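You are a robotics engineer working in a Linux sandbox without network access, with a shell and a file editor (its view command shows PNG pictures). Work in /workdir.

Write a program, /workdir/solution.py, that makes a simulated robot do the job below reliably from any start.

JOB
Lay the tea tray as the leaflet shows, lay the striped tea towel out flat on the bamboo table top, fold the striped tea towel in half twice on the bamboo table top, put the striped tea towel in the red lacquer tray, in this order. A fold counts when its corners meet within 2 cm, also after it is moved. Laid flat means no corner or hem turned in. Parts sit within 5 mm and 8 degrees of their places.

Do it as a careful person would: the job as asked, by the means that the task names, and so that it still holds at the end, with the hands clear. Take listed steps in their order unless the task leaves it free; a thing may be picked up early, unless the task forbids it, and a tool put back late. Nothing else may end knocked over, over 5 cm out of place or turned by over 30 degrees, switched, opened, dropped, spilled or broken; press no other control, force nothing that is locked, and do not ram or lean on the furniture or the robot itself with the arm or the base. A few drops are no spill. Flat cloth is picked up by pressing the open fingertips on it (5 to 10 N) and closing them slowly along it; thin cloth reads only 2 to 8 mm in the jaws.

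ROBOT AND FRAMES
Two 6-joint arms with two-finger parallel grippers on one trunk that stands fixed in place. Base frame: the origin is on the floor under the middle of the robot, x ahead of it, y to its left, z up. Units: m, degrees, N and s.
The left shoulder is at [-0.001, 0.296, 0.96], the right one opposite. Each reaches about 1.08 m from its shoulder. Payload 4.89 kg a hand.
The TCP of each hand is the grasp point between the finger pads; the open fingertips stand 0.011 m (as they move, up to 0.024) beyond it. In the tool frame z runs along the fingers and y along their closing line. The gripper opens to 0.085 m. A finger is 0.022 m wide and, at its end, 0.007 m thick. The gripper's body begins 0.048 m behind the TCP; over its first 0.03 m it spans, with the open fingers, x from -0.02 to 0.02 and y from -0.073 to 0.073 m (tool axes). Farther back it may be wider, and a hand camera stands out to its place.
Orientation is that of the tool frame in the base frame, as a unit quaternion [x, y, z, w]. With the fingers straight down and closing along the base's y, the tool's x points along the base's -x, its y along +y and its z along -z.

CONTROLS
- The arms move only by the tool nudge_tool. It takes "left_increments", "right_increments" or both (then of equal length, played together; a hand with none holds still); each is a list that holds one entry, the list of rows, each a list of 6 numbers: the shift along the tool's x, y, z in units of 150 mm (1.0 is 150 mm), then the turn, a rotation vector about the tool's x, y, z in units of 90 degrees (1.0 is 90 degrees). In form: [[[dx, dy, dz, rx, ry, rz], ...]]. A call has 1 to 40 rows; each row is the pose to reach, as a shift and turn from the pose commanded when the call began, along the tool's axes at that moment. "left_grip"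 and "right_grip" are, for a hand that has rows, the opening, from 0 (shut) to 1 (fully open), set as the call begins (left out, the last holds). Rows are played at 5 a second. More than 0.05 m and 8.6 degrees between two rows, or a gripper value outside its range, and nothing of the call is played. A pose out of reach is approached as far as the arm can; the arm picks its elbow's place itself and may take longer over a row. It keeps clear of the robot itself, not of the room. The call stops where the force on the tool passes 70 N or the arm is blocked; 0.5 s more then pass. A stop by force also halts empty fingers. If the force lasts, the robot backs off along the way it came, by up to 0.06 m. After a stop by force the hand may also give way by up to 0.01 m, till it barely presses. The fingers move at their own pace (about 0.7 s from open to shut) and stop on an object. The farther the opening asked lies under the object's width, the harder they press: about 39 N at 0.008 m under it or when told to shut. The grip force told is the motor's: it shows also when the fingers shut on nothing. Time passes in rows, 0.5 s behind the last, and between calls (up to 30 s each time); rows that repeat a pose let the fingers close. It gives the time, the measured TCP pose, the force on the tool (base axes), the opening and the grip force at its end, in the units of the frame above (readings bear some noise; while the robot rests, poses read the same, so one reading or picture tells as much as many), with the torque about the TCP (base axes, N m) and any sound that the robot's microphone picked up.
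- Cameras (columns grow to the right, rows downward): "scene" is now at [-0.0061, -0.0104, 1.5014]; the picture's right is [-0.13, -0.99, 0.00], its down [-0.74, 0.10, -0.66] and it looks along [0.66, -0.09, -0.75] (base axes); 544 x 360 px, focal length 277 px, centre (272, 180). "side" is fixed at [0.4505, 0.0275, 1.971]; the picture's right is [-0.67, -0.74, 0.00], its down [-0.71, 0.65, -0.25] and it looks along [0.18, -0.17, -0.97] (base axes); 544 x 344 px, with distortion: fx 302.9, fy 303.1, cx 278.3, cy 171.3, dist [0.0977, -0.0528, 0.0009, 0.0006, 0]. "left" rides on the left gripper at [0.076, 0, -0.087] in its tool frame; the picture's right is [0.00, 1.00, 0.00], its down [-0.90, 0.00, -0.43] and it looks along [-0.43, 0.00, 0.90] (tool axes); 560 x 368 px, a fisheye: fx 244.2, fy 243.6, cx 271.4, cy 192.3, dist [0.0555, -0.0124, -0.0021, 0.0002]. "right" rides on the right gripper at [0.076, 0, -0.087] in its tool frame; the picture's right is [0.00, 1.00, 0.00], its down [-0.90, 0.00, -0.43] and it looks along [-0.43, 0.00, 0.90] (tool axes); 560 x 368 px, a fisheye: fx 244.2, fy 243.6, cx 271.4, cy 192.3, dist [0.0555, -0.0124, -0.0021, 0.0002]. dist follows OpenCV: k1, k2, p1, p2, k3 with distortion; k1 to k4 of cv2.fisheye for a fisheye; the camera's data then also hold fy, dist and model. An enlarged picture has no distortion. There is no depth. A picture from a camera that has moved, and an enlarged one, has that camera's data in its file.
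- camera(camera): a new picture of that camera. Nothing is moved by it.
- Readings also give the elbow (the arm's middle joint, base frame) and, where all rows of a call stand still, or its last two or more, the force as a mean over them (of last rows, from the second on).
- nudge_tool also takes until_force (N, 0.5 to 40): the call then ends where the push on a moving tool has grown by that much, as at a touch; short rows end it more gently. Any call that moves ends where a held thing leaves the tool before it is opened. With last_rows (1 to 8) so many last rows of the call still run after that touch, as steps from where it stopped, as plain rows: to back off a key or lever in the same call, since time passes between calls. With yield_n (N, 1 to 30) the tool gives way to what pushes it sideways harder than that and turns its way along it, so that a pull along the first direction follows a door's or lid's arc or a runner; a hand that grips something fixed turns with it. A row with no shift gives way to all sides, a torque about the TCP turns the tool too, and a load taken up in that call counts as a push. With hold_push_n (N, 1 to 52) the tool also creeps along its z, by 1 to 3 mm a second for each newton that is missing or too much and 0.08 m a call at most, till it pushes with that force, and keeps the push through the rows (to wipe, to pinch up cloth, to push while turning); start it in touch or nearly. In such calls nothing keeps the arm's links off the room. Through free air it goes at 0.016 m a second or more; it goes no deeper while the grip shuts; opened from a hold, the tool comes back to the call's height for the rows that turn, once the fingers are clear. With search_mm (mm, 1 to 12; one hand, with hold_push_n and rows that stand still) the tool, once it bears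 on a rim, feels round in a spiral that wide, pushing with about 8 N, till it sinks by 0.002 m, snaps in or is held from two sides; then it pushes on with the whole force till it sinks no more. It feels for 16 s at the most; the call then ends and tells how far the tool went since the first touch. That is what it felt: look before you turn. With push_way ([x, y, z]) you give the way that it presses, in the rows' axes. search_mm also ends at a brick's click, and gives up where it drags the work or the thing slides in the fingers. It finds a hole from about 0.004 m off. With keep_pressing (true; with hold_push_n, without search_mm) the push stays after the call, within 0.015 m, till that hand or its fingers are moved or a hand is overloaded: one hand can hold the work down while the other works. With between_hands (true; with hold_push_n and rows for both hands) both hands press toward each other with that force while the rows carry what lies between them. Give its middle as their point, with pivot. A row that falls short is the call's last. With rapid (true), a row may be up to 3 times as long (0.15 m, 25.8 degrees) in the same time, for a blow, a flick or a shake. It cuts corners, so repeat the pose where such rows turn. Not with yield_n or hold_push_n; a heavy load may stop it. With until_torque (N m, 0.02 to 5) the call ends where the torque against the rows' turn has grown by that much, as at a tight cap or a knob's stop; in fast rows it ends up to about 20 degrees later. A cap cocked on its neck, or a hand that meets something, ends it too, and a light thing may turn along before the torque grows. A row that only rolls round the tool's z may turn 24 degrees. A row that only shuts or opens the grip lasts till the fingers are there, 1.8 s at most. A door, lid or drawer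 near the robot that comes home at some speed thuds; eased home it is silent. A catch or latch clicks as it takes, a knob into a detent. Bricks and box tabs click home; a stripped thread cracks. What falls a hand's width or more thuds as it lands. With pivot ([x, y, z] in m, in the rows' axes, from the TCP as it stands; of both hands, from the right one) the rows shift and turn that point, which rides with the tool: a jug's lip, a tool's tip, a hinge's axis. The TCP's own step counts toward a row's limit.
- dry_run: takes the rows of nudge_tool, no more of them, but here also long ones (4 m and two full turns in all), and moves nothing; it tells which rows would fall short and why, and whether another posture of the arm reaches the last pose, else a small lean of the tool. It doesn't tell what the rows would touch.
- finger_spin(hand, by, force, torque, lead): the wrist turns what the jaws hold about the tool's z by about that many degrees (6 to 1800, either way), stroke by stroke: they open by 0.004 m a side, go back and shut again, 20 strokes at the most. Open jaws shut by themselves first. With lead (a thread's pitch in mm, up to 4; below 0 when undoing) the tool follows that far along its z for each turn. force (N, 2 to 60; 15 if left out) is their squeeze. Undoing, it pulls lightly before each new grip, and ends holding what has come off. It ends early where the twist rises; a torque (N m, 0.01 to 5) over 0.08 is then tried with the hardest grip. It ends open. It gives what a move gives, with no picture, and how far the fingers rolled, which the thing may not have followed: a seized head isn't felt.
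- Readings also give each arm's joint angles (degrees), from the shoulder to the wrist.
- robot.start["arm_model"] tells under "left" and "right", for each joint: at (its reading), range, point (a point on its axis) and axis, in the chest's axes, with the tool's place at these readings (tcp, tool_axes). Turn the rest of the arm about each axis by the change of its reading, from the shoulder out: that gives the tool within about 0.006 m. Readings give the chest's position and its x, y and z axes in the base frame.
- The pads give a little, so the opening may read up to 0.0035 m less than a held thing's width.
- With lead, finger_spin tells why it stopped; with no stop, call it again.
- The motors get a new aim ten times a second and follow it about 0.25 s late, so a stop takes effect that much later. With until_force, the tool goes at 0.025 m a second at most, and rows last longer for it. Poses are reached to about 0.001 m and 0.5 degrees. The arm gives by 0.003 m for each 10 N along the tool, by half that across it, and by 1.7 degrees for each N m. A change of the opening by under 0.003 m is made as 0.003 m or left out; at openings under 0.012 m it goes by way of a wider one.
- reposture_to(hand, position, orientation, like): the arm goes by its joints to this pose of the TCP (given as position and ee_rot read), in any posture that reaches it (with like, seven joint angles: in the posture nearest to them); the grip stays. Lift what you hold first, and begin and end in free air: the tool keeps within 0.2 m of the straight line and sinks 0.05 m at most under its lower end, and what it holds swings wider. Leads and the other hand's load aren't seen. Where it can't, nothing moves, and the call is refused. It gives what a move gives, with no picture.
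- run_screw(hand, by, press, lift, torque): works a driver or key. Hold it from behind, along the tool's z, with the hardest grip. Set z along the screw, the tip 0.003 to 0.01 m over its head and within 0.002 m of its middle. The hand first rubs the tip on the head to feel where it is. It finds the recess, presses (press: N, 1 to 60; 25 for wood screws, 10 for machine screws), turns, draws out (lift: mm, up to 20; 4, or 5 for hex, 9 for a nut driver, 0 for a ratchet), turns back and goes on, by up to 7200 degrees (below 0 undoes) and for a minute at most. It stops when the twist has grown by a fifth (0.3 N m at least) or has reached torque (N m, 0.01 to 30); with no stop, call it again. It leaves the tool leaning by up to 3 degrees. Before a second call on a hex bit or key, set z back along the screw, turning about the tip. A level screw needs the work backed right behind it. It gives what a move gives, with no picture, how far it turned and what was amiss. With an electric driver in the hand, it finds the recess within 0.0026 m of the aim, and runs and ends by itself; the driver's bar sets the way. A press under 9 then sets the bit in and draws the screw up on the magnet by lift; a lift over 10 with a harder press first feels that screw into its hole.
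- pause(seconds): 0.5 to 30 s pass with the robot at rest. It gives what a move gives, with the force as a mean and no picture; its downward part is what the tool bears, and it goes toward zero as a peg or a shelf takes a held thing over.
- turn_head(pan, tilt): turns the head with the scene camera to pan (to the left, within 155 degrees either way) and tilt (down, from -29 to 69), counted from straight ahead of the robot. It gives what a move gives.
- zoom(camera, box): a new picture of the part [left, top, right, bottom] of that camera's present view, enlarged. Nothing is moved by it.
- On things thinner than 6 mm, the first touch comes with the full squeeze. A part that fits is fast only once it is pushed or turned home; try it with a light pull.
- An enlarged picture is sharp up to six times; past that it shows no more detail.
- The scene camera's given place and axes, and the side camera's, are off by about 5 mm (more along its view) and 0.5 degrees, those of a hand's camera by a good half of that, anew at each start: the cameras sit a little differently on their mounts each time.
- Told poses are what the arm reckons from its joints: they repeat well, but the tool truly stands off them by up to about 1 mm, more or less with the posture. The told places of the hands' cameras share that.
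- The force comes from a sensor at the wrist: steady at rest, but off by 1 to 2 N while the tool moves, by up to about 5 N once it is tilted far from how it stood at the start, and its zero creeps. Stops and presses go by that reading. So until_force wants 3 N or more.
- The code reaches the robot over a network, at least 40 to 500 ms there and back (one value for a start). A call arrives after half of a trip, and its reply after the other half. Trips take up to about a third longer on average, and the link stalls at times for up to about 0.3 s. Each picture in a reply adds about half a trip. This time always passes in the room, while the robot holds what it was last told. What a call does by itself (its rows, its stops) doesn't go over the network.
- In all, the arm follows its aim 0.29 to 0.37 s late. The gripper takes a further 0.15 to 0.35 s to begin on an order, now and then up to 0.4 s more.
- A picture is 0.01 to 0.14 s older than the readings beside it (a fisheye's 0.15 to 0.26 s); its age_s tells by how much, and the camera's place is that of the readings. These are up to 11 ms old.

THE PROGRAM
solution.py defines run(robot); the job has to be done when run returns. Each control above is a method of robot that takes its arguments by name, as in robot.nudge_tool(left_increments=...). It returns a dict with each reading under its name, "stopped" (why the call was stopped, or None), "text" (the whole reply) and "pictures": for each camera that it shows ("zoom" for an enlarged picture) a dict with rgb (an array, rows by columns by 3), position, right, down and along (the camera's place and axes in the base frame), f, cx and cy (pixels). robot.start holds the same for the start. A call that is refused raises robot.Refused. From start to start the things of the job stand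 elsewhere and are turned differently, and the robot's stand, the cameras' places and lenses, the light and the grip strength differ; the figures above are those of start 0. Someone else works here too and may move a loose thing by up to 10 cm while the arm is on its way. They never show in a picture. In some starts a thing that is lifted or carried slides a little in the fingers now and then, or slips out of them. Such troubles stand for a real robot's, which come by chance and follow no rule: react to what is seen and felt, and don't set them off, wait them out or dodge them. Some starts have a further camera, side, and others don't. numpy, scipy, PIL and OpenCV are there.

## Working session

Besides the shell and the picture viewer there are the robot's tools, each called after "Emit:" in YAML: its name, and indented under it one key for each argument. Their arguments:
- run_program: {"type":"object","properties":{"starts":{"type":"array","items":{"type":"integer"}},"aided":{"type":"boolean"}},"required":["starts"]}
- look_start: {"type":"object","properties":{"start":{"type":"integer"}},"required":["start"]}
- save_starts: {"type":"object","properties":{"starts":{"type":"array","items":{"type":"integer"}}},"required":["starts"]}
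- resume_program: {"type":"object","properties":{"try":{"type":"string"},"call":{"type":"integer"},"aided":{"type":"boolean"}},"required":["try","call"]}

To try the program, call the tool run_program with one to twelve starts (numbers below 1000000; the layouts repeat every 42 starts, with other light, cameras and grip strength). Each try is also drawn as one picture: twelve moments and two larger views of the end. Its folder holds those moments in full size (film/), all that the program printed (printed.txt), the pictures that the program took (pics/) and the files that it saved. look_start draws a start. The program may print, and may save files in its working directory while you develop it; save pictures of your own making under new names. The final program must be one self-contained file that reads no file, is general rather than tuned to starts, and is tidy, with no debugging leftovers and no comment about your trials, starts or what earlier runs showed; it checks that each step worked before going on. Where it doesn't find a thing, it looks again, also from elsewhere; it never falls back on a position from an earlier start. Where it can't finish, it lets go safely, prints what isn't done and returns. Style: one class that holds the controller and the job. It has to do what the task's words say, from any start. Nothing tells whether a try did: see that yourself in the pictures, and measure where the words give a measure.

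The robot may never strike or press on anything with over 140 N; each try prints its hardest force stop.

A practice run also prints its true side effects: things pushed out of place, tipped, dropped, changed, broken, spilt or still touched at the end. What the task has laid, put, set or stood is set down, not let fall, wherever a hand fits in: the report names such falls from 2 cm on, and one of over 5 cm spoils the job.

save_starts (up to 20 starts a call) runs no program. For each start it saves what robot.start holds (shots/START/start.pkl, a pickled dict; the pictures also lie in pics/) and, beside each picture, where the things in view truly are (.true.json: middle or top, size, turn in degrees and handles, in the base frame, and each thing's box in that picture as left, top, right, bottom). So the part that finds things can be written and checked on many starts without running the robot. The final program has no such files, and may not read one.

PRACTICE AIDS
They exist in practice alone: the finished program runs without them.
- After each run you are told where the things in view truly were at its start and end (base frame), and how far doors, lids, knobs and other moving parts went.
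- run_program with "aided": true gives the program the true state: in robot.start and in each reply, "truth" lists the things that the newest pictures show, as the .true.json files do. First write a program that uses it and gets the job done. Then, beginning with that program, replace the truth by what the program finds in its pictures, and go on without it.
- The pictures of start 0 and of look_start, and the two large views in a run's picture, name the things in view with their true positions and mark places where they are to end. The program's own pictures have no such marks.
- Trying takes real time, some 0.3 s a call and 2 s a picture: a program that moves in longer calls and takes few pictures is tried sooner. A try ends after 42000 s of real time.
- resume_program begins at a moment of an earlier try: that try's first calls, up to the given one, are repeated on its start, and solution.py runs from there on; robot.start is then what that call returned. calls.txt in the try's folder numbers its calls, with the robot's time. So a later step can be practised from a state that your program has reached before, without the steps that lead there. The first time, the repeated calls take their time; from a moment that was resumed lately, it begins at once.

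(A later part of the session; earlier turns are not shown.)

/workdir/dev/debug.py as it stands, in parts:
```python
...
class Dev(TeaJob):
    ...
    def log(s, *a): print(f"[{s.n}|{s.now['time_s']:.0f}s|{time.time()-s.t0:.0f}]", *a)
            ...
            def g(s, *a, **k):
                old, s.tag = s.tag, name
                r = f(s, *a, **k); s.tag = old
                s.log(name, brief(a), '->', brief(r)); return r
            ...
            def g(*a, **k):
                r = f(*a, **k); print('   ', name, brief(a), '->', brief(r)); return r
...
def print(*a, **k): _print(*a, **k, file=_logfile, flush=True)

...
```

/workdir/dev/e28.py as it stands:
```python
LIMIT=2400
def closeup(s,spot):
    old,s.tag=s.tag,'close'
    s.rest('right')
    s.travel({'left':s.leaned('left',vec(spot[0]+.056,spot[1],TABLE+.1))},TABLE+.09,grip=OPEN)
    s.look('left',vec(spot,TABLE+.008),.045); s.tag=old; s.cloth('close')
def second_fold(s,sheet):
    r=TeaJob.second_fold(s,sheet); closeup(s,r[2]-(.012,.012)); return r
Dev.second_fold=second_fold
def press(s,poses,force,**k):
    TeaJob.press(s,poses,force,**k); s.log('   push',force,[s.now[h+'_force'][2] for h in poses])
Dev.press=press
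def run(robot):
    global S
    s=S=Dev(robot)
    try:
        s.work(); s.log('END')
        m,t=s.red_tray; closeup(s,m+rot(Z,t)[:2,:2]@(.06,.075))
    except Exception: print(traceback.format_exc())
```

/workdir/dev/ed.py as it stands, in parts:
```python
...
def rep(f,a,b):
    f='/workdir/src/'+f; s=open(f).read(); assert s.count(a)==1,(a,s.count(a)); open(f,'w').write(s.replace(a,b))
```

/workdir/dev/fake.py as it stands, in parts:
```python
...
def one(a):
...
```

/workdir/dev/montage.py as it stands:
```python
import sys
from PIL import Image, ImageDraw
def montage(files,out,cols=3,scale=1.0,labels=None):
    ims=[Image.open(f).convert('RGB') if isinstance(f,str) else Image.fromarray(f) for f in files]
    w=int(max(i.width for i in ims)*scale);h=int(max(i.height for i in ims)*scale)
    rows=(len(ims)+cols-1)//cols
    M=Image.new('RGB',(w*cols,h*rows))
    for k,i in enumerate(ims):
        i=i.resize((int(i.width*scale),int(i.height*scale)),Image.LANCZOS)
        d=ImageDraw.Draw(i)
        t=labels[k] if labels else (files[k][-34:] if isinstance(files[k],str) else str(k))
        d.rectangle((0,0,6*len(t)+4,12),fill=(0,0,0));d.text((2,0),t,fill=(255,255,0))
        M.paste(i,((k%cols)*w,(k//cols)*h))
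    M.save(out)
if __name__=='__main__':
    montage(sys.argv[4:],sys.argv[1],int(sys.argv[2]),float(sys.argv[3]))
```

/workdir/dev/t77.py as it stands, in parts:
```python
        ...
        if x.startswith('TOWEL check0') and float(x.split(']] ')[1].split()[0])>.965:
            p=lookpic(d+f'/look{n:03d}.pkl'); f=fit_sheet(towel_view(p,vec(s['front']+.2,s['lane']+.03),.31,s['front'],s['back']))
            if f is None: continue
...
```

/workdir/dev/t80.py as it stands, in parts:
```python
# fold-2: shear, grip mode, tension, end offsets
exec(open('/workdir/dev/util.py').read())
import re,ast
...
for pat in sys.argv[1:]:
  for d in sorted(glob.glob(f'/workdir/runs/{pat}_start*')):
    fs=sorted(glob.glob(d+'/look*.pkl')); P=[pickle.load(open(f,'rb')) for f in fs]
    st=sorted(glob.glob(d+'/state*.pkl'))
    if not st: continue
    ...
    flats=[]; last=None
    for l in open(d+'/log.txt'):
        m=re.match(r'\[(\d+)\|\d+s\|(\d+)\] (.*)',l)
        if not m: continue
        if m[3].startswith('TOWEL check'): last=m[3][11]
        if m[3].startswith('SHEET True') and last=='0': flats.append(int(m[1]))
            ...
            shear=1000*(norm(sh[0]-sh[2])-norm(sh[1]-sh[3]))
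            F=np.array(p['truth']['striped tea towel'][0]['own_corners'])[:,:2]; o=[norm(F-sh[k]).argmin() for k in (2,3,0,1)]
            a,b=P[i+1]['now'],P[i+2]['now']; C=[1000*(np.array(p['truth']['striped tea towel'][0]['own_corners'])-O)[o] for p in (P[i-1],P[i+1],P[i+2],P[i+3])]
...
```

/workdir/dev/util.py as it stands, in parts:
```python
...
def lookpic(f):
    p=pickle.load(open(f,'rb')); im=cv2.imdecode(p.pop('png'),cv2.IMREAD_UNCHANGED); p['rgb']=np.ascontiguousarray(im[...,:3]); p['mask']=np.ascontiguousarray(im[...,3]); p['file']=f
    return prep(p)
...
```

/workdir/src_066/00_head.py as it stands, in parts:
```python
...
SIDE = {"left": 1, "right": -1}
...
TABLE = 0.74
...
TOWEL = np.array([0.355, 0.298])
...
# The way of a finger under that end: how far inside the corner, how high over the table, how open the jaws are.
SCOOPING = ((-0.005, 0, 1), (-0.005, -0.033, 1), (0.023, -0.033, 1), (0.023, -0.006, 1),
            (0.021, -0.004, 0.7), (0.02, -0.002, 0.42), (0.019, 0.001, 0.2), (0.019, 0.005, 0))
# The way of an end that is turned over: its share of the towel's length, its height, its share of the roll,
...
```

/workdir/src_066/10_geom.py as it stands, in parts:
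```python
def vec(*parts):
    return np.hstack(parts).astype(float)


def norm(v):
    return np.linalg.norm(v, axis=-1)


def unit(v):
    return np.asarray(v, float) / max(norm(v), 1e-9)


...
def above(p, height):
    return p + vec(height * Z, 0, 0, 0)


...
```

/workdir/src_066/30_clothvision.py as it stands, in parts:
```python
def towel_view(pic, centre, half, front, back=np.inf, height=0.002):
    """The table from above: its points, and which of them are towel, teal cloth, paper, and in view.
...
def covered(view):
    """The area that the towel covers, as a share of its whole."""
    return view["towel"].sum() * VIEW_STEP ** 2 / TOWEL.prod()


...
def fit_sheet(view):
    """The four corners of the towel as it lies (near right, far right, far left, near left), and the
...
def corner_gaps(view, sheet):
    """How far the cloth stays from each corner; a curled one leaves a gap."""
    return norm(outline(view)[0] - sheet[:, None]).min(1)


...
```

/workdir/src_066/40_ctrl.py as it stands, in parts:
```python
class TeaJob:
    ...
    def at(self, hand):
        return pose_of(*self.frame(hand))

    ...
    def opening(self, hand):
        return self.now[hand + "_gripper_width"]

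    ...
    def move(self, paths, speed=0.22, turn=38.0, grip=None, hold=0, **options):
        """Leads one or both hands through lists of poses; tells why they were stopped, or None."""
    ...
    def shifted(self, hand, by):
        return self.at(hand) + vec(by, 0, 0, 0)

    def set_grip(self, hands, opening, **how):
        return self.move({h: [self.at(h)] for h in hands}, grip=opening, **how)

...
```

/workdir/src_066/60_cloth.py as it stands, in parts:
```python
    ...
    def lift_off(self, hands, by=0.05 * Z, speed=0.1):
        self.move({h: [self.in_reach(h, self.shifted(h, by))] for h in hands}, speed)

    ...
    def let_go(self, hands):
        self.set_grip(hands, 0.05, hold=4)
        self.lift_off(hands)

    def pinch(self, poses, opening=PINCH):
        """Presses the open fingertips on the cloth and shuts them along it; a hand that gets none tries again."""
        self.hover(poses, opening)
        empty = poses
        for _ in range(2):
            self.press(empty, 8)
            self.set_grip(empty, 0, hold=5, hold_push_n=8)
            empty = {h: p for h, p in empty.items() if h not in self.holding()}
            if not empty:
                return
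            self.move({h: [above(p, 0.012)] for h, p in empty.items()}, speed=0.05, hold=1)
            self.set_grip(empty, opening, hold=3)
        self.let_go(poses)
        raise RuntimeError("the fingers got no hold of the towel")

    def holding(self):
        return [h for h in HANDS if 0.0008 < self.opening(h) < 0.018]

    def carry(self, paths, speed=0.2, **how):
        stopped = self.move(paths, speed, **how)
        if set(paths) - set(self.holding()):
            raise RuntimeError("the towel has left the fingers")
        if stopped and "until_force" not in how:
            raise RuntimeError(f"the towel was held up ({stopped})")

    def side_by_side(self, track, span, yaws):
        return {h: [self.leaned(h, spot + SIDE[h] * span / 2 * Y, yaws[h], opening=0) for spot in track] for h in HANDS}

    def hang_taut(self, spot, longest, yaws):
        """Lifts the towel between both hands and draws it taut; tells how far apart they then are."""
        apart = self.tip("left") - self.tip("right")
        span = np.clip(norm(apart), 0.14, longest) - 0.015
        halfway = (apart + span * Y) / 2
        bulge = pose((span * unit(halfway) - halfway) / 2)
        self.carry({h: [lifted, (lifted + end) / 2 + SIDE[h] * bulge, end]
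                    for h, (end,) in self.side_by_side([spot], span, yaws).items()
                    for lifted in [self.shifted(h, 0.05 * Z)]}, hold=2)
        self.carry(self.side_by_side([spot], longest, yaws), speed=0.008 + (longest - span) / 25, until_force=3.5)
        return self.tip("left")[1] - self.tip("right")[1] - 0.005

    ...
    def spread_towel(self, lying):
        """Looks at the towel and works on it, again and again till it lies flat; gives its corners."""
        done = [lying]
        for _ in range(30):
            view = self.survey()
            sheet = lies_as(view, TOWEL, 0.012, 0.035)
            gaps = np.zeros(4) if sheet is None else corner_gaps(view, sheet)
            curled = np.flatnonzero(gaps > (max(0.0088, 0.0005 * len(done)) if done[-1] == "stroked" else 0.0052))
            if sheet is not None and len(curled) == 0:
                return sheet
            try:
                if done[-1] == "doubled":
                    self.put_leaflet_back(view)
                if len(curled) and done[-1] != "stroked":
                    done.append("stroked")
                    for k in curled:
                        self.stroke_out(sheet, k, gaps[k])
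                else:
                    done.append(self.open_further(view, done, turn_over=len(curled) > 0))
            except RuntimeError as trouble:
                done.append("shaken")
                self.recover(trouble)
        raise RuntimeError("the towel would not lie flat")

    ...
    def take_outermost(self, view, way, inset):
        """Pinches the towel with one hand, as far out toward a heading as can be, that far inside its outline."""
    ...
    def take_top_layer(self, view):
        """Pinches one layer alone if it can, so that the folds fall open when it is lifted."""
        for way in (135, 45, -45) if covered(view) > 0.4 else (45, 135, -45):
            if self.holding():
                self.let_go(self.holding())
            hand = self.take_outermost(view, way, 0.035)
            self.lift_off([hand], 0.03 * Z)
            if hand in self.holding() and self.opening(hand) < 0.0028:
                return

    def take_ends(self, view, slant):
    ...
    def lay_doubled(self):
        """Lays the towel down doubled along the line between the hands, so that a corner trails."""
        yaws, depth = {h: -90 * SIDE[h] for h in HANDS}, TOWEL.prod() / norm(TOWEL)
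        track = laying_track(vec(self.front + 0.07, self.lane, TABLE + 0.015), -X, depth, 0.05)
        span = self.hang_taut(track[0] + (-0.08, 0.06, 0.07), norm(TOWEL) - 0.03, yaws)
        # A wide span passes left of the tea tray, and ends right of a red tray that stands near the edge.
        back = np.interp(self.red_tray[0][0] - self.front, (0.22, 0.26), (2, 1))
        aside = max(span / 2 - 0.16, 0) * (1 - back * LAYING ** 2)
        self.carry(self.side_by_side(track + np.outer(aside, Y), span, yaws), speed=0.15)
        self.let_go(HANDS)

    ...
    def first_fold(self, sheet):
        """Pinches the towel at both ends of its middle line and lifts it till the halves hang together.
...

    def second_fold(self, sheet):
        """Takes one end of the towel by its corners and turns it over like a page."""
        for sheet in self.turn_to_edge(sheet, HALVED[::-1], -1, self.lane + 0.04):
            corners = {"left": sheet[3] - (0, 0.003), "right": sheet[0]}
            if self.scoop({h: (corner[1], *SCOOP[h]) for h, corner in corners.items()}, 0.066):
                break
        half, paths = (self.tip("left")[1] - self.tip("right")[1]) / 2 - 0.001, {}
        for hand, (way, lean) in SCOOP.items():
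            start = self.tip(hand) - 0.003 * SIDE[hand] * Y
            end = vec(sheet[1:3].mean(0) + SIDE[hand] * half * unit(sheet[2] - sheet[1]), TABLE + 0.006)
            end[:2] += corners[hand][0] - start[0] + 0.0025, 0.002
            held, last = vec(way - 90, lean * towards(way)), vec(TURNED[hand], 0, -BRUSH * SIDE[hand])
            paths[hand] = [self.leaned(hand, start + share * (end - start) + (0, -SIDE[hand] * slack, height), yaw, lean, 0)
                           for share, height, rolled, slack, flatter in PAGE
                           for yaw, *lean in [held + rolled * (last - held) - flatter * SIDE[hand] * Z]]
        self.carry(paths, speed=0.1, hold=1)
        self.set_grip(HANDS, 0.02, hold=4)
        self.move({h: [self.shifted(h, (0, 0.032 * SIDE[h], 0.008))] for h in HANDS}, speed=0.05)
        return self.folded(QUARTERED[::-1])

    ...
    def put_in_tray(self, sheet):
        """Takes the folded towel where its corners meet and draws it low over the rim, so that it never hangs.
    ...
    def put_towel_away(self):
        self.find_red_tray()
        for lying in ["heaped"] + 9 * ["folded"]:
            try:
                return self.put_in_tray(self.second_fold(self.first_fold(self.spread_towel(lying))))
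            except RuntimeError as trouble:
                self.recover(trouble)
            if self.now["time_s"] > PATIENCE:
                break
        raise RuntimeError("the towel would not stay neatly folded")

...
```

View /workdir/view/m.jpg

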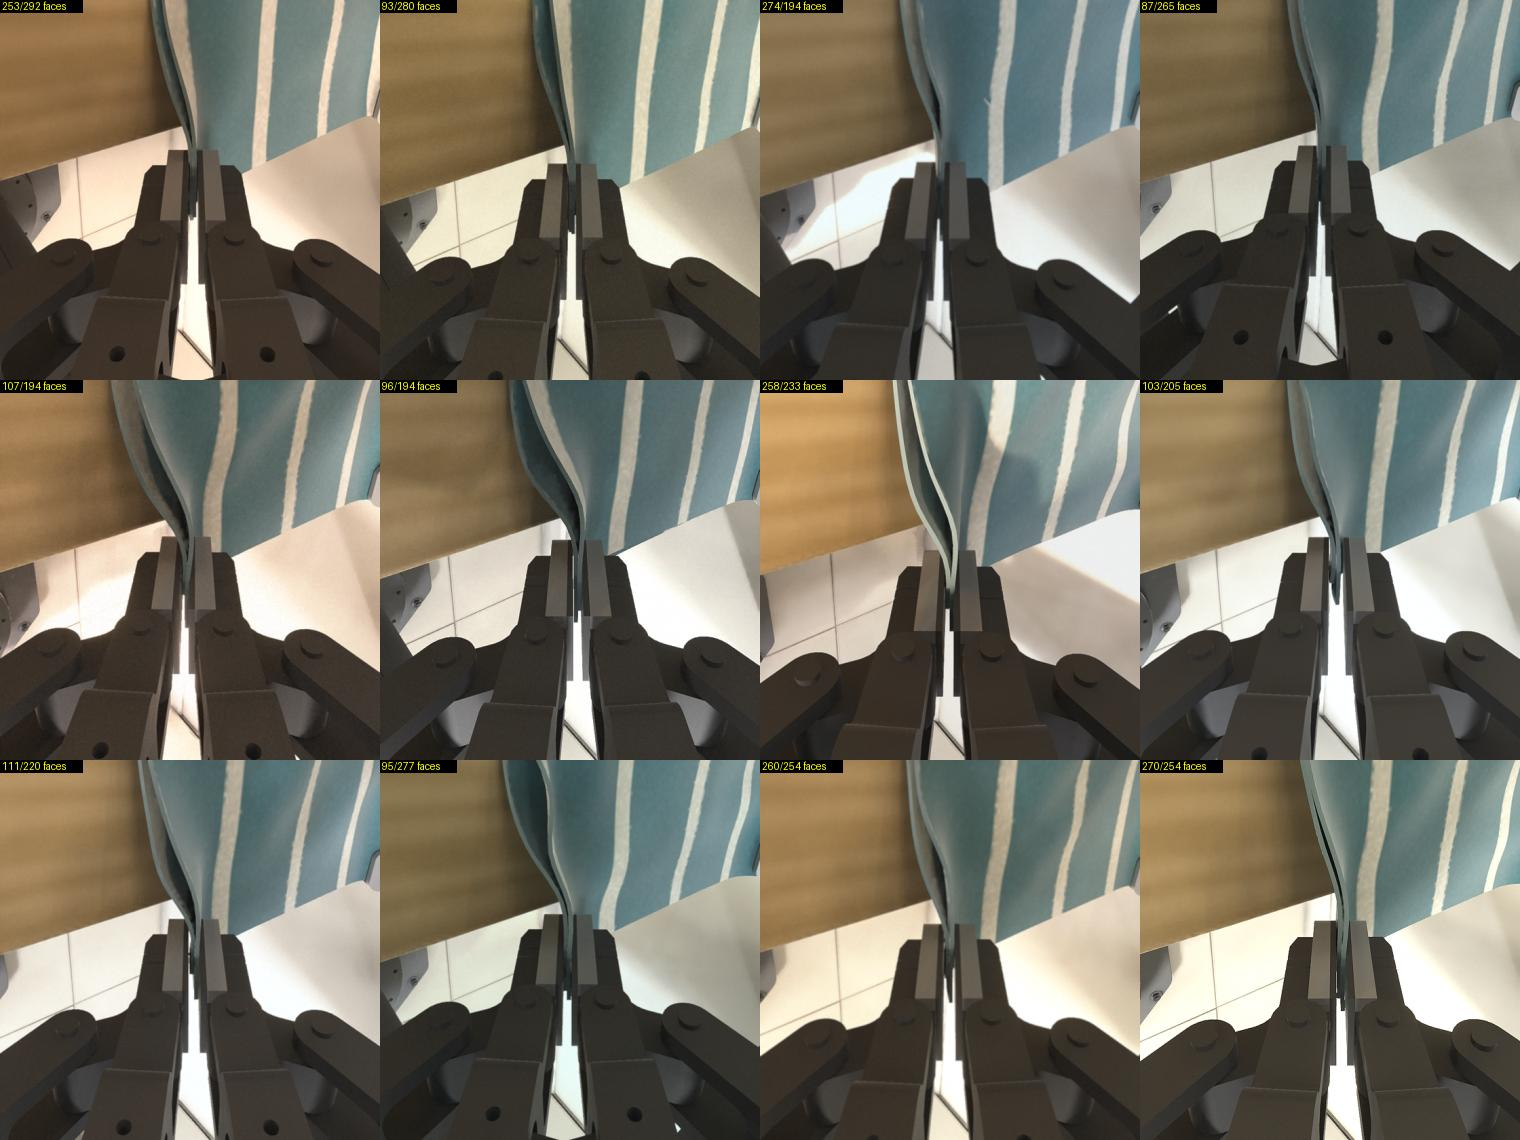

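```bash
cd /workdir; cat > dev/t81.py <<'EOF'
# corner gaps at flat checks after a stroke vs. truth
exec(open('/workdir/dev/util.py').read())
import re,ast
for pat in sys.argv[1:]:
  for d in sorted(glob.glob(f'/workdir/runs/{pat}_start*')):
    st=sorted(glob.glob(d+'/state*.pkl'))
    if not st: continue
    s=pickle.load(open(st[0],'rb')); stroked=False; prev=None; last=None
    for l in open(d+'/log.txt'):
        m=re.match(r'\[(\d+)\|\d+s\|(\d+)\] (.*)',l)
        if not m: continue
        n,x=int(m[1]),m[3]
        if x.startswith('stroke_out'): stroked=True
        if x.startswith('TOWEL check'): last=x[11]
        if x.startswith('SHEET') and last=='0':
            p=lookpic(d+f'/look{n:03d}.pkl'); v=towel_view(p,vec(s['front']+.2,s['lane']+.03),.31,s['front'],s['back']); f=fit_sheet(v) if covered(v)>.9 else None
            cur=None
            if f is not None:
                sh=f[0]; g=corner_gaps(v,sh); T=np.array(p['truth']['striped tea towel'][0]['own_corners']); o=[norm(T[:,:2]-c).argmin() for c in sh]
                inw=[1000*(T[o[k],:2]-sh[k])@unit(sh.mean(0)-sh[k]) for k in range(4)]; z=1000*(T[o,2]-TABLE); cur=(g,inw,z)
                if stroked and prev is not None:
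                    for k in range(4):
                        if g[k]>.0055: print(d.split('/')[-1].replace('start',''),n,'NR FR FL NL'.split()[k],'own',o[k],'gap %.1f -> %.1f'%(1000*prev[0][k],1000*g[k]),'in %.0f -> %.0f'%(prev[1][k],inw[k]),'z %.0f -> %.0f'%(prev[2][k],z[k]),x[6:11])
            prev=cur; stroked=False
EOF
python3 dev/t81.py 049 052 053 059 065 066 2>&1 | sort -k9 -n | cut -c1-200
```

```text
049_6 314 FR own 3 gap 4.7 -> 5.6 in 4 -> 4 z 1 -> 1 True 
059_128 328 FL own 0 gap 5.3 -> 5.6 in 4 -> 2 z 6 -> 6 True 
059_136 162 NR own 2 gap 5.4 -> 5.6 in 3 -> 5 z 1 -> 1 True 
065_86 349 FR own 2 gap 8.4 -> 5.6 in 9 -> 7 z 1 -> 1 True 
053_56 173 NL own 1 gap 19.5 -> 5.7 in 32 -> 11 z 16 -> 17 True 
059_128 195 NL own 1 gap 11.3 -> 5.7 in 20 -> 8 z 8 -> 10 False
065_107 575 NL own 1 gap 18.9 -> 5.7 in 27 -> 9 z 20 -> 16 True 
059_110 508 FR own 2 gap 10.4 -> 5.8 in 22 -> 24 z 1 -> 1 False
066_266 339 NL own 1 gap 12.7 -> 5.9 in 25 -> 12 z 10 -> 14 True 
052_7 161 NL own 0 gap 5.0 -> 6.0 in 4 -> 3 z 1 -> 1 False
065_107 511 FR own 3 gap 2.1 -> 6.0 in 0 -> 6 z 1 -> 1 False
049_2 434 NL own 1 gap 13.1 -> 6.2 in 18 -> 7 z 17 -> 11 True 
059_188 692 NL own 3 gap 6.4 -> 6.2 in 7 -> 7 z 9 -> 8 True 
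059_141 356 NL own 1 gap 14.9 -> 6.3 in 23 -> 9 z 8 -> 12 True 
065_88 189 NL own 2 gap 6.1 -> 6.4 in 4 -> 5 z 2 -> 2 True 
065_103 161 NR own 2 gap 6.6 -> 6.5 in 5 -> 5 z 1 -> 1 True 
066_267 335 NL own 1 gap 13.7 -> 6.6 in 26 -> 13 z 9 -> 14 True 
066_270 210 NL own 1 gap 15.0 -> 7.1 in 28 -> 15 z 10 -> 16 True 
052_7 161 NR own 3 gap 2.4 -> 8.2 in -3 -> 7 z 2 -> 2 False
066_267 335 FR own 3 gap 7.8 -> 8.3 in 17 -> 17 z 1 -> 1 True 
059_110 557 FR own 2 gap 11.2 -> 8.6 in 28 -> 28 z 1 -> 1 False
059_110 372 FR own 2 gap 20.3 -> 9.1 in 33 -> 20 z 1 -> 1 False
059_110 173 NR own 2 gap 20.4 -> 9.2 in 45 -> 22 z 20 -> 15 True 
059_110 444 FR own 2 gap 15.5 -> 9.2 in 30 -> 29 z 1 -> 1 False
066_265 282 NL own 1 gap 14.5 -> 9.4 in 26 -> 15 z 11 -> 14 False
059_128 400 FR own 3 gap 10.7 -> 9.5 in 18 -> 16 z 1 -> 1 False
066_265 346 NL own 1 gap 11.4 -> 9.7 in 27 -> 15 z 8 -> 15 True 
066_266 169 NL own 1 gap 16.4 -> 9.7 in 30 -> 18 z 15 -> 18 True 
066_266 290 FL own 1 gap 12.2 -> 9.8 in 23 -> 20 z 1 -> 1 True 
059_110 323 NR own 2 gap 18.3 -> 10.0 in 37 -> 23 z 17 -> 17 True 
065_100 191 FL own 1 gap 10.4 -> 10.2 in 17 -> 17 z 1 -> 1 True 
059_128 328 FR own 3 gap 12.3 -> 10.3 in 22 -> 17 z 1 -> 1 True 
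066_266 169 FR own 3 gap 11.1 -> 10.6 in 18 -> 18 z 1 -> 1 True 
066_267 241 NL own 1 gap 16.5 -> 10.9 in 31 -> 19 z 14 -> 19 True 
059_128 638 FL own 1 gap 12.0 -> 11.1 in 21 -> 19 z 1 -> 1 True 
066_253 199 FR own 3 gap 12.6 -> 11.4 in 21 -> 20 z 1 -> 1 True 
059_128 579 NL own 1 gap 11.4 -> 11.9 in 23 -> 23 z 8 -> 8 True 
059_188 177 FR own 3 gap 12.0 -> 11.9 in 21 -> 21 z 1 -> 1 True 
066_265 403 FL own 1 gap 11.8 -> 12.2 in 16 -> 20 z 1 -> 1 True 
066_260 161 FL own 1 gap 12.6 -> 12.4 in 18 -> 18 z 1 -> 1 True 
059_110 222 FR own 2 gap 12.8 -> 12.6 in 25 -> 22 z 1 -> 1 True 
059_128 579 FR own 3 gap 12.5 -> 13.8 in 21 -> 21 z 1 -> 1 True 
066_266 226 FL own 1 gap 14.1 -> 13.8 in 26 -> 25 z 1 -> 1 True 
053_47 217 FL own 1 gap 12.7 -> 14.3 in 19 -> 20 z 1 -> 1 True 
049_2 434 FR own 3 gap 14.0 -> 14.5 in 22 -> 22 z 1 -> 1 True 
059_141 162 NL own 1 gap 16.6 -> 15.0 in 26 -> 16 z 20 -> 11 False
065_86 544 FR own 1 gap 18.7 -> 16.7 in 30 -> 29 z 1 -> 1 True 
066_270 161 NL own 1 gap 15.8 -> 17.4 in 29 -> 20 z 19 -> 6 False
059_188 692 FR own 1 gap 26.9 -> 24.3 in 45 -> 42 z 5 -> 5 True 
052_7 161 FL own 1 gap 26.7 -> 25.8 in 59 -> 65 z 2 -> 3 False
```

```bash
cd /workdir/dev; cat ed.py; cat > p_tmp.py <<'EOF'
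from ed import *
f='60_cloth.py'
rep(f,'''        """Presses the open fingertips on the cloth and shuts them along it; a hand that gets none tries again."""
''','''        """Presses the open fingertips on the cloth, shuts them along it and lifts it a little.
        A hand that gets none tries again; if one loses it, it is laid back."""
''')
rep(f,'''            if not empty:
                return
            self.move({h: [above(p, 0.012)] for h, p in empty.items()}, speed=0.05, hold=1)
            self.set_grip(empty, opening, hold=3)
        self.let_go(poses)
''','''            if not empty:
                self.lift_off(poses, speed=0.12)
                break
            self.move({h: [above(p, 0.012)] for h, p in empty.items()}, speed=0.05, hold=1)
            self.set_grip(empty, opening, hold=3)
        if set(poses) <= set(self.holding()):
            return
        self.move({h: [above(p, 0.012)] for h, p in poses.items()}, speed=0.05, hold=1)
        self.let_go(poses)
''')
rep(f,'''        self.carry({h: [lifted, (lifted + end) / 2 + SIDE[h] * bulge, end]
                    for h, (end,) in self.side_by_side([spot], span, yaws).items()
                    for lifted in [self.shifted(h, 0.05 * Z)]}, hold=2)
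''','''        self.carry({h: [(self.at(h) + end) / 2 + SIDE[h] * bulge, end]
                    for h, (end,) in self.side_by_side([spot], span, yaws).items()}, hold=2)
''')
rep(f,'''            hand = self.take_outermost(view, way, 0.035)
            self.lift_off([hand], 0.03 * Z)
            if hand in self.holding() and self.opening(hand) < 0.0028:
                return
''','''            if self.opening(self.take_outermost(view, way, 0.035)) < 0.0028:
                return
''')
rep(f,'max(0.0088, 0.0005 * len(done))','max(0.0077, 0.0005 * len(done))')
rep(f,'norm(TOWEL) - 0.03, yaws)','norm(TOWEL) - 0.05, yaws)')
rep(f,'''    def second_fold(self, sheet):
        """Takes one end of the towel by its corners and turns it over like a page."""
''','''    def second_fold(self, sheet, skew):
        """Takes one end of the towel by its corners and turns it over like a page.
        The skew is how much longer one diagonal of the flat towel was; the outermost corner is then another one."""
''')
rep(f,'sheet[3] - (0, 0.003)','sheet[3] - (0, 0.006)')
rep(f,'start[0] + 0.0025, 0.002','start[0] + 0.0055 + 0.45 * skew, -0.001')
rep(f,'''                return self.put_in_tray(self.second_fold(self.first_fold(self.spread_towel(lying))))
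''','''                flat = self.spread_towel(lying)
                skew = norm(flat[0] - flat[2]) - norm(flat[1] - flat[3])
                return self.put_in_tray(self.second_fold(self.first_fold(flat), skew))
''')
EOF
python3 p_tmp.py; cd ..; diff -r src src_066; cat dev/t32.py | head -40; cat dev/t40.py
```

```text
def sub(f,a,b,new):
    f='/workdir/src/'+f; s=open(f).read(); i=s.index(a); j=s.index(b,i) if b else len(s); open(f,'w').write(s[:i]+new+s[j:])
def rep(f,a,b):
    f='/workdir/src/'+f; s=open(f).read(); assert s.count(a)==1,(a,s.count(a)); open(f,'w').write(s.replace(a,b))
diff -r src/60_cloth.py src_066/60_cloth.py
95,96c95
<         """Presses the open fingertips on the cloth, shuts them along it and lifts it a little.
<         A hand that gets none tries again; if one loses it, it is laid back."""
---
>         """Presses the open fingertips on the cloth and shuts them along it; a hand that gets none tries again."""
104,105c103
<                 self.lift_off(poses, speed=0.12)
<                 break
---
>                 return
108,110d105
<         if set(poses) <= set(self.holding()):
<             return
<         self.move({h: [above(p, 0.012)] for h, p in poses.items()}, speed=0.05, hold=1)
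133,134c128,130
<         self.carry({h: [(self.at(h) + end) / 2 + SIDE[h] * bulge, end]
<                     for h, (end,) in self.side_by_side([spot], span, yaws).items()}, hold=2)
---
>         self.carry({h: [lifted, (lifted + end) / 2 + SIDE[h] * bulge, end]
>                     for h, (end,) in self.side_by_side([spot], span, yaws).items()
>                     for lifted in [self.shifted(h, 0.05 * Z)]}, hold=2)
172c168
<             curled = np.flatnonzero(gaps > (max(0.0077, 0.0005 * len(done)) if done[-1] == "stroked" else 0.0052))
---
>             curled = np.flatnonzero(gaps > (max(0.0088, 0.0005 * len(done)) if done[-1] == "stroked" else 0.0052))
251c247,249
<             if self.opening(self.take_outermost(view, way, 0.035)) < 0.0028:
---
>             hand = self.take_outermost(view, way, 0.035)
>             self.lift_off([hand], 0.03 * Z)
>             if hand in self.holding() and self.opening(hand) < 0.0028:
275c273
<         span = self.hang_taut(track[0] + (-0.08, 0.06, 0.07), norm(TOWEL) - 0.05, yaws)
---
>         span = self.hang_taut(track[0] + (-0.08, 0.06, 0.07), norm(TOWEL) - 0.03, yaws)
424,426c422,423
<     def second_fold(self, sheet, skew):
<         """Takes one end of the towel by its corners and turns it over like a page.
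<         The skew is how much longer one diagonal of the flat towel was; the outermost corner is then another one."""
---
>     def second_fold(self, sheet):
>         """Takes one end of the towel by its corners and turns it over like a page."""
428c425
<             corners = {"left": sheet[3] - (0, 0.006), "right": sheet[0]}
---
>             corners = {"left": sheet[3] - (0, 0.003), "right": sheet[0]}
435c432
<             end[:2] += corners[hand][0] - start[0] + 0.0055 + 0.45 * skew, -0.001
---
>             end[:2] += corners[hand][0] - start[0] + 0.0025, 0.002
496,498c493
<                 flat = self.spread_towel(lying)
<                 skew = norm(flat[0] - flat[2]) - norm(flat[1] - flat[3])
<                 return self.put_in_tray(self.second_fold(self.first_fold(flat), skew))
---
>                 return self.put_in_tray(self.second_fold(self.first_fold(self.spread_towel(lying))))
from fake import *
import fake as K
def two(a):
    s=fake(*a); F=s.front; c=rect(vec(F+.198,s.lane),TOWEL); out=None
    look=lambda:s.look_down(vec(F+.2,s.lane+.03),.47,.31); s.survey=look
    nxt=iter([rect(vec(F+.12,s.lane),HALVED),rect(vec(F+.17,s.lane+.04),HALVED[::-1]),rect(vec(F+.128,s.lane+.04),HALVED[::-1]),rect(vec(F+.2,s.lane+.04),QUARTERED[::-1]),rect(vec(F+.17,s.lane),QUARTERED),rect(vec(F+.068,s.lane),QUARTERED)])
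    s.folded=lambda *a,**k:(look(),next(nxt))[1]; look()
    last=iter([rect(s.red_tray[0]-(.03,.03),QUARTERED[::-1],a[3]),rect(s.red_tray[0],QUARTERED[::-1],a[3])])
    K.towel_view=lambda *a,**k:1; K.lies_as=lambda *a,**k:next(last)
    ends=[]; so=s.slip_off
    s.slip_off=lambda h,by:(ends.append(s.at('left')[3:].round().tolist()),so(h,by))
    try:
        for k in range(4): s.stroke_out(c,k,.012); look()
        s.put_in_tray(s.second_fold(s.first_fold(c)))
    except RuntimeError as e: out=traceback.format_exc()[-400:]
    return a,out,s.notes,s.gaps,ends[-1:]
if __name__=='__main__':
    import multiprocessing as mp
    for r in mp.Pool(2).imap(two,[(.335,-.585,(.15,.765),0),(.535,-.69,(.3,.76),-19),(.335,-.69,(.23,.76),-24),(.535,-.585,(.15,.79),-5),(.38,-.585,(.31,.8),18),(.38,-.64,(.14,.75),2),(.485,-.64,(.3,.76),-3),(.535,-.635,(.3,.8),18)]): print(str(r).replace('np.float64','').replace('.0,',',').replace('.0]',']'))
# run the real policy (with dev hooks) offline on saved surveys to catch crashes
import sys,os; os.chdir('/tmp'); sys.path.insert(0,'/workdir/dev')
import fake as K
from fake import *
exec(open('/workdir/dev/debug.py').read().replace('class Dev(TeaJob)','class Dev(Fake)').replace('def print(*a, **k): _print(*a, **k, file=_logfile, flush=True)','')+open('/workdir/dev/hooks.py').read(),K.__dict__)
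K.checkpoint=lambda s:None; K.peek=lambda *a:None; K.Dev.snap=lambda *a:None; K.Dev.look=lambda *a:None
d='/workdir/runs/033_start'+sys.argv[1]; st=pickle.load(open(sorted(glob.glob(d+'/state*.pkl'))[0],'rb'))
s=K.S=K.Dev(types.SimpleNamespace(start=pickle.load(open(f'/workdir/shots/{sys.argv[1]}/start.pkl','rb')))); s.__dict__.update(st); s.notes=set(); s.gaps={}; s.fix=s.fixtures()
P=looks(d.split('/')[-1]); sv=iter([p for p in P if p['tag'] in('survey','put_in_tray')]); rt=[p for p in P if p['tag']=='find_red_tray'][0]
s.look=lambda *a: rt if s.tag=='find_red_tray' else next(sv)
try: s.put_towel_away()
except StopIteration: pass
```

```bash
cd /workdir/dev; cat > p_tmp.py <<'EOF'
from ed import *
rep('00_head.py','''SCOOPING = ((-0.005, 0, 1), (-0.005, -0.033, 1), (0.023, -0.033, 1), (0.023, -0.006, 1),
            (0.021, -0.004, 0.7), (0.02, -0.002, 0.42), (0.019, 0.001, 0.2), (0.019, 0.005, 0))''','''SCOOPING = ((-0.008, 0, 1), (-0.008, -0.033, 1), (0.023, -0.033, 1), (0.023, -0.006, 1),
            (0.021, -0.004, 0.7), (0.02, -0.002, 0.42), (0.019, 0.001, 0.2), (0.02, 0.005, 0))''')
EOF
python3 p_tmp.py; sed -i 's/s.second_fold(s.first_fold(c))/s.second_fold(s.first_fold(c),.01)/' t32.py; python3 t32.py | cut -c1-160; cd ..; sed -i 's/def second_fold(s,sheet):/def second_fold(s,sheet,skew):/; s/TeaJob.second_fold(s,sheet)/TeaJob.second_fold(s,sheet,skew)/' dev/e24.py dev/e25.py dev/e28.py; sh dev/mk.sh dev/e25.py; python3 dev/t40.py 29 | tail -1 | cut -c1-200; sh dev/mk.sh dev/e28.py; grep -n "second_fold" solution.py
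```

```text
((0.335, -0.585, (0.15, 0.765), 0), None, set(), {('room', 'right', 'second_fold', 'scoop'): (0.004), ('room', 'left', 'second_fold', 'scoop'): (0.002), ('room'
((0.535, -0.69, (0.3, 0.76), -19), None, set(), {('room', 'right', 'second_fold', 'scoop'): (0.002), ('room', 'left', 'second_fold', 'scoop'): (0.002), ('room',
((0.335, -0.69, (0.23, 0.76), -24), None, set(), {('room', 'right', 'second_fold', 'scoop'): (0.004), ('room', 'left', 'second_fold', 'scoop'): (0.002), ('room'
((0.535, -0.585, (0.15, 0.79), -5), None, set(), {('room', 'right', 'second_fold', 'scoop'): (0.002), ('room', 'left', 'second_fold', 'scoop'): (0.002), ('room'
((0.38, -0.585, (0.31, 0.8), 18), None, set(), {('room', 'right', 'second_fold', 'scoop'): (0.002), ('room', 'left', 'second_fold', 'scoop'): (0.002), ('room', 
((0.38, -0.64, (0.14, 0.75), 2), None, set(), {('room', 'right', 'second_fold', 'scoop'): (0.002), ('room', 'left', 'second_fold', 'scoop'): (0.002), ('room', '
((0.485, -0.64, (0.3, 0.76), -3), None, set(), {('room', 'right', 'second_fold', 'scoop'): (0.002), ('room', 'left', 'second_fold', 'scoop'): (0.002), ('room', 
((0.535, -0.635, (0.3, 0.8), 18), None, set(), {('room', 'right', 'second_fold', 'scoop'): (0.002), ('room', 'left', 'second_fold', 'scoop'): (0.002)}, [[-27, -
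[113|0s|11] put_towel_down [] -> None
1663:    def second_fold(self, sheet, skew):
1737:                return self.put_in_tray(self.second_fold(self.first_fold(flat), skew))
1892:def second_fold(s,sheet,skew):
1893:    r=TeaJob.second_fold(s,sheet,skew); closeup(s,r[2]-(.012,.012)); return r
1894:Dev.second_fold=second_fold
```

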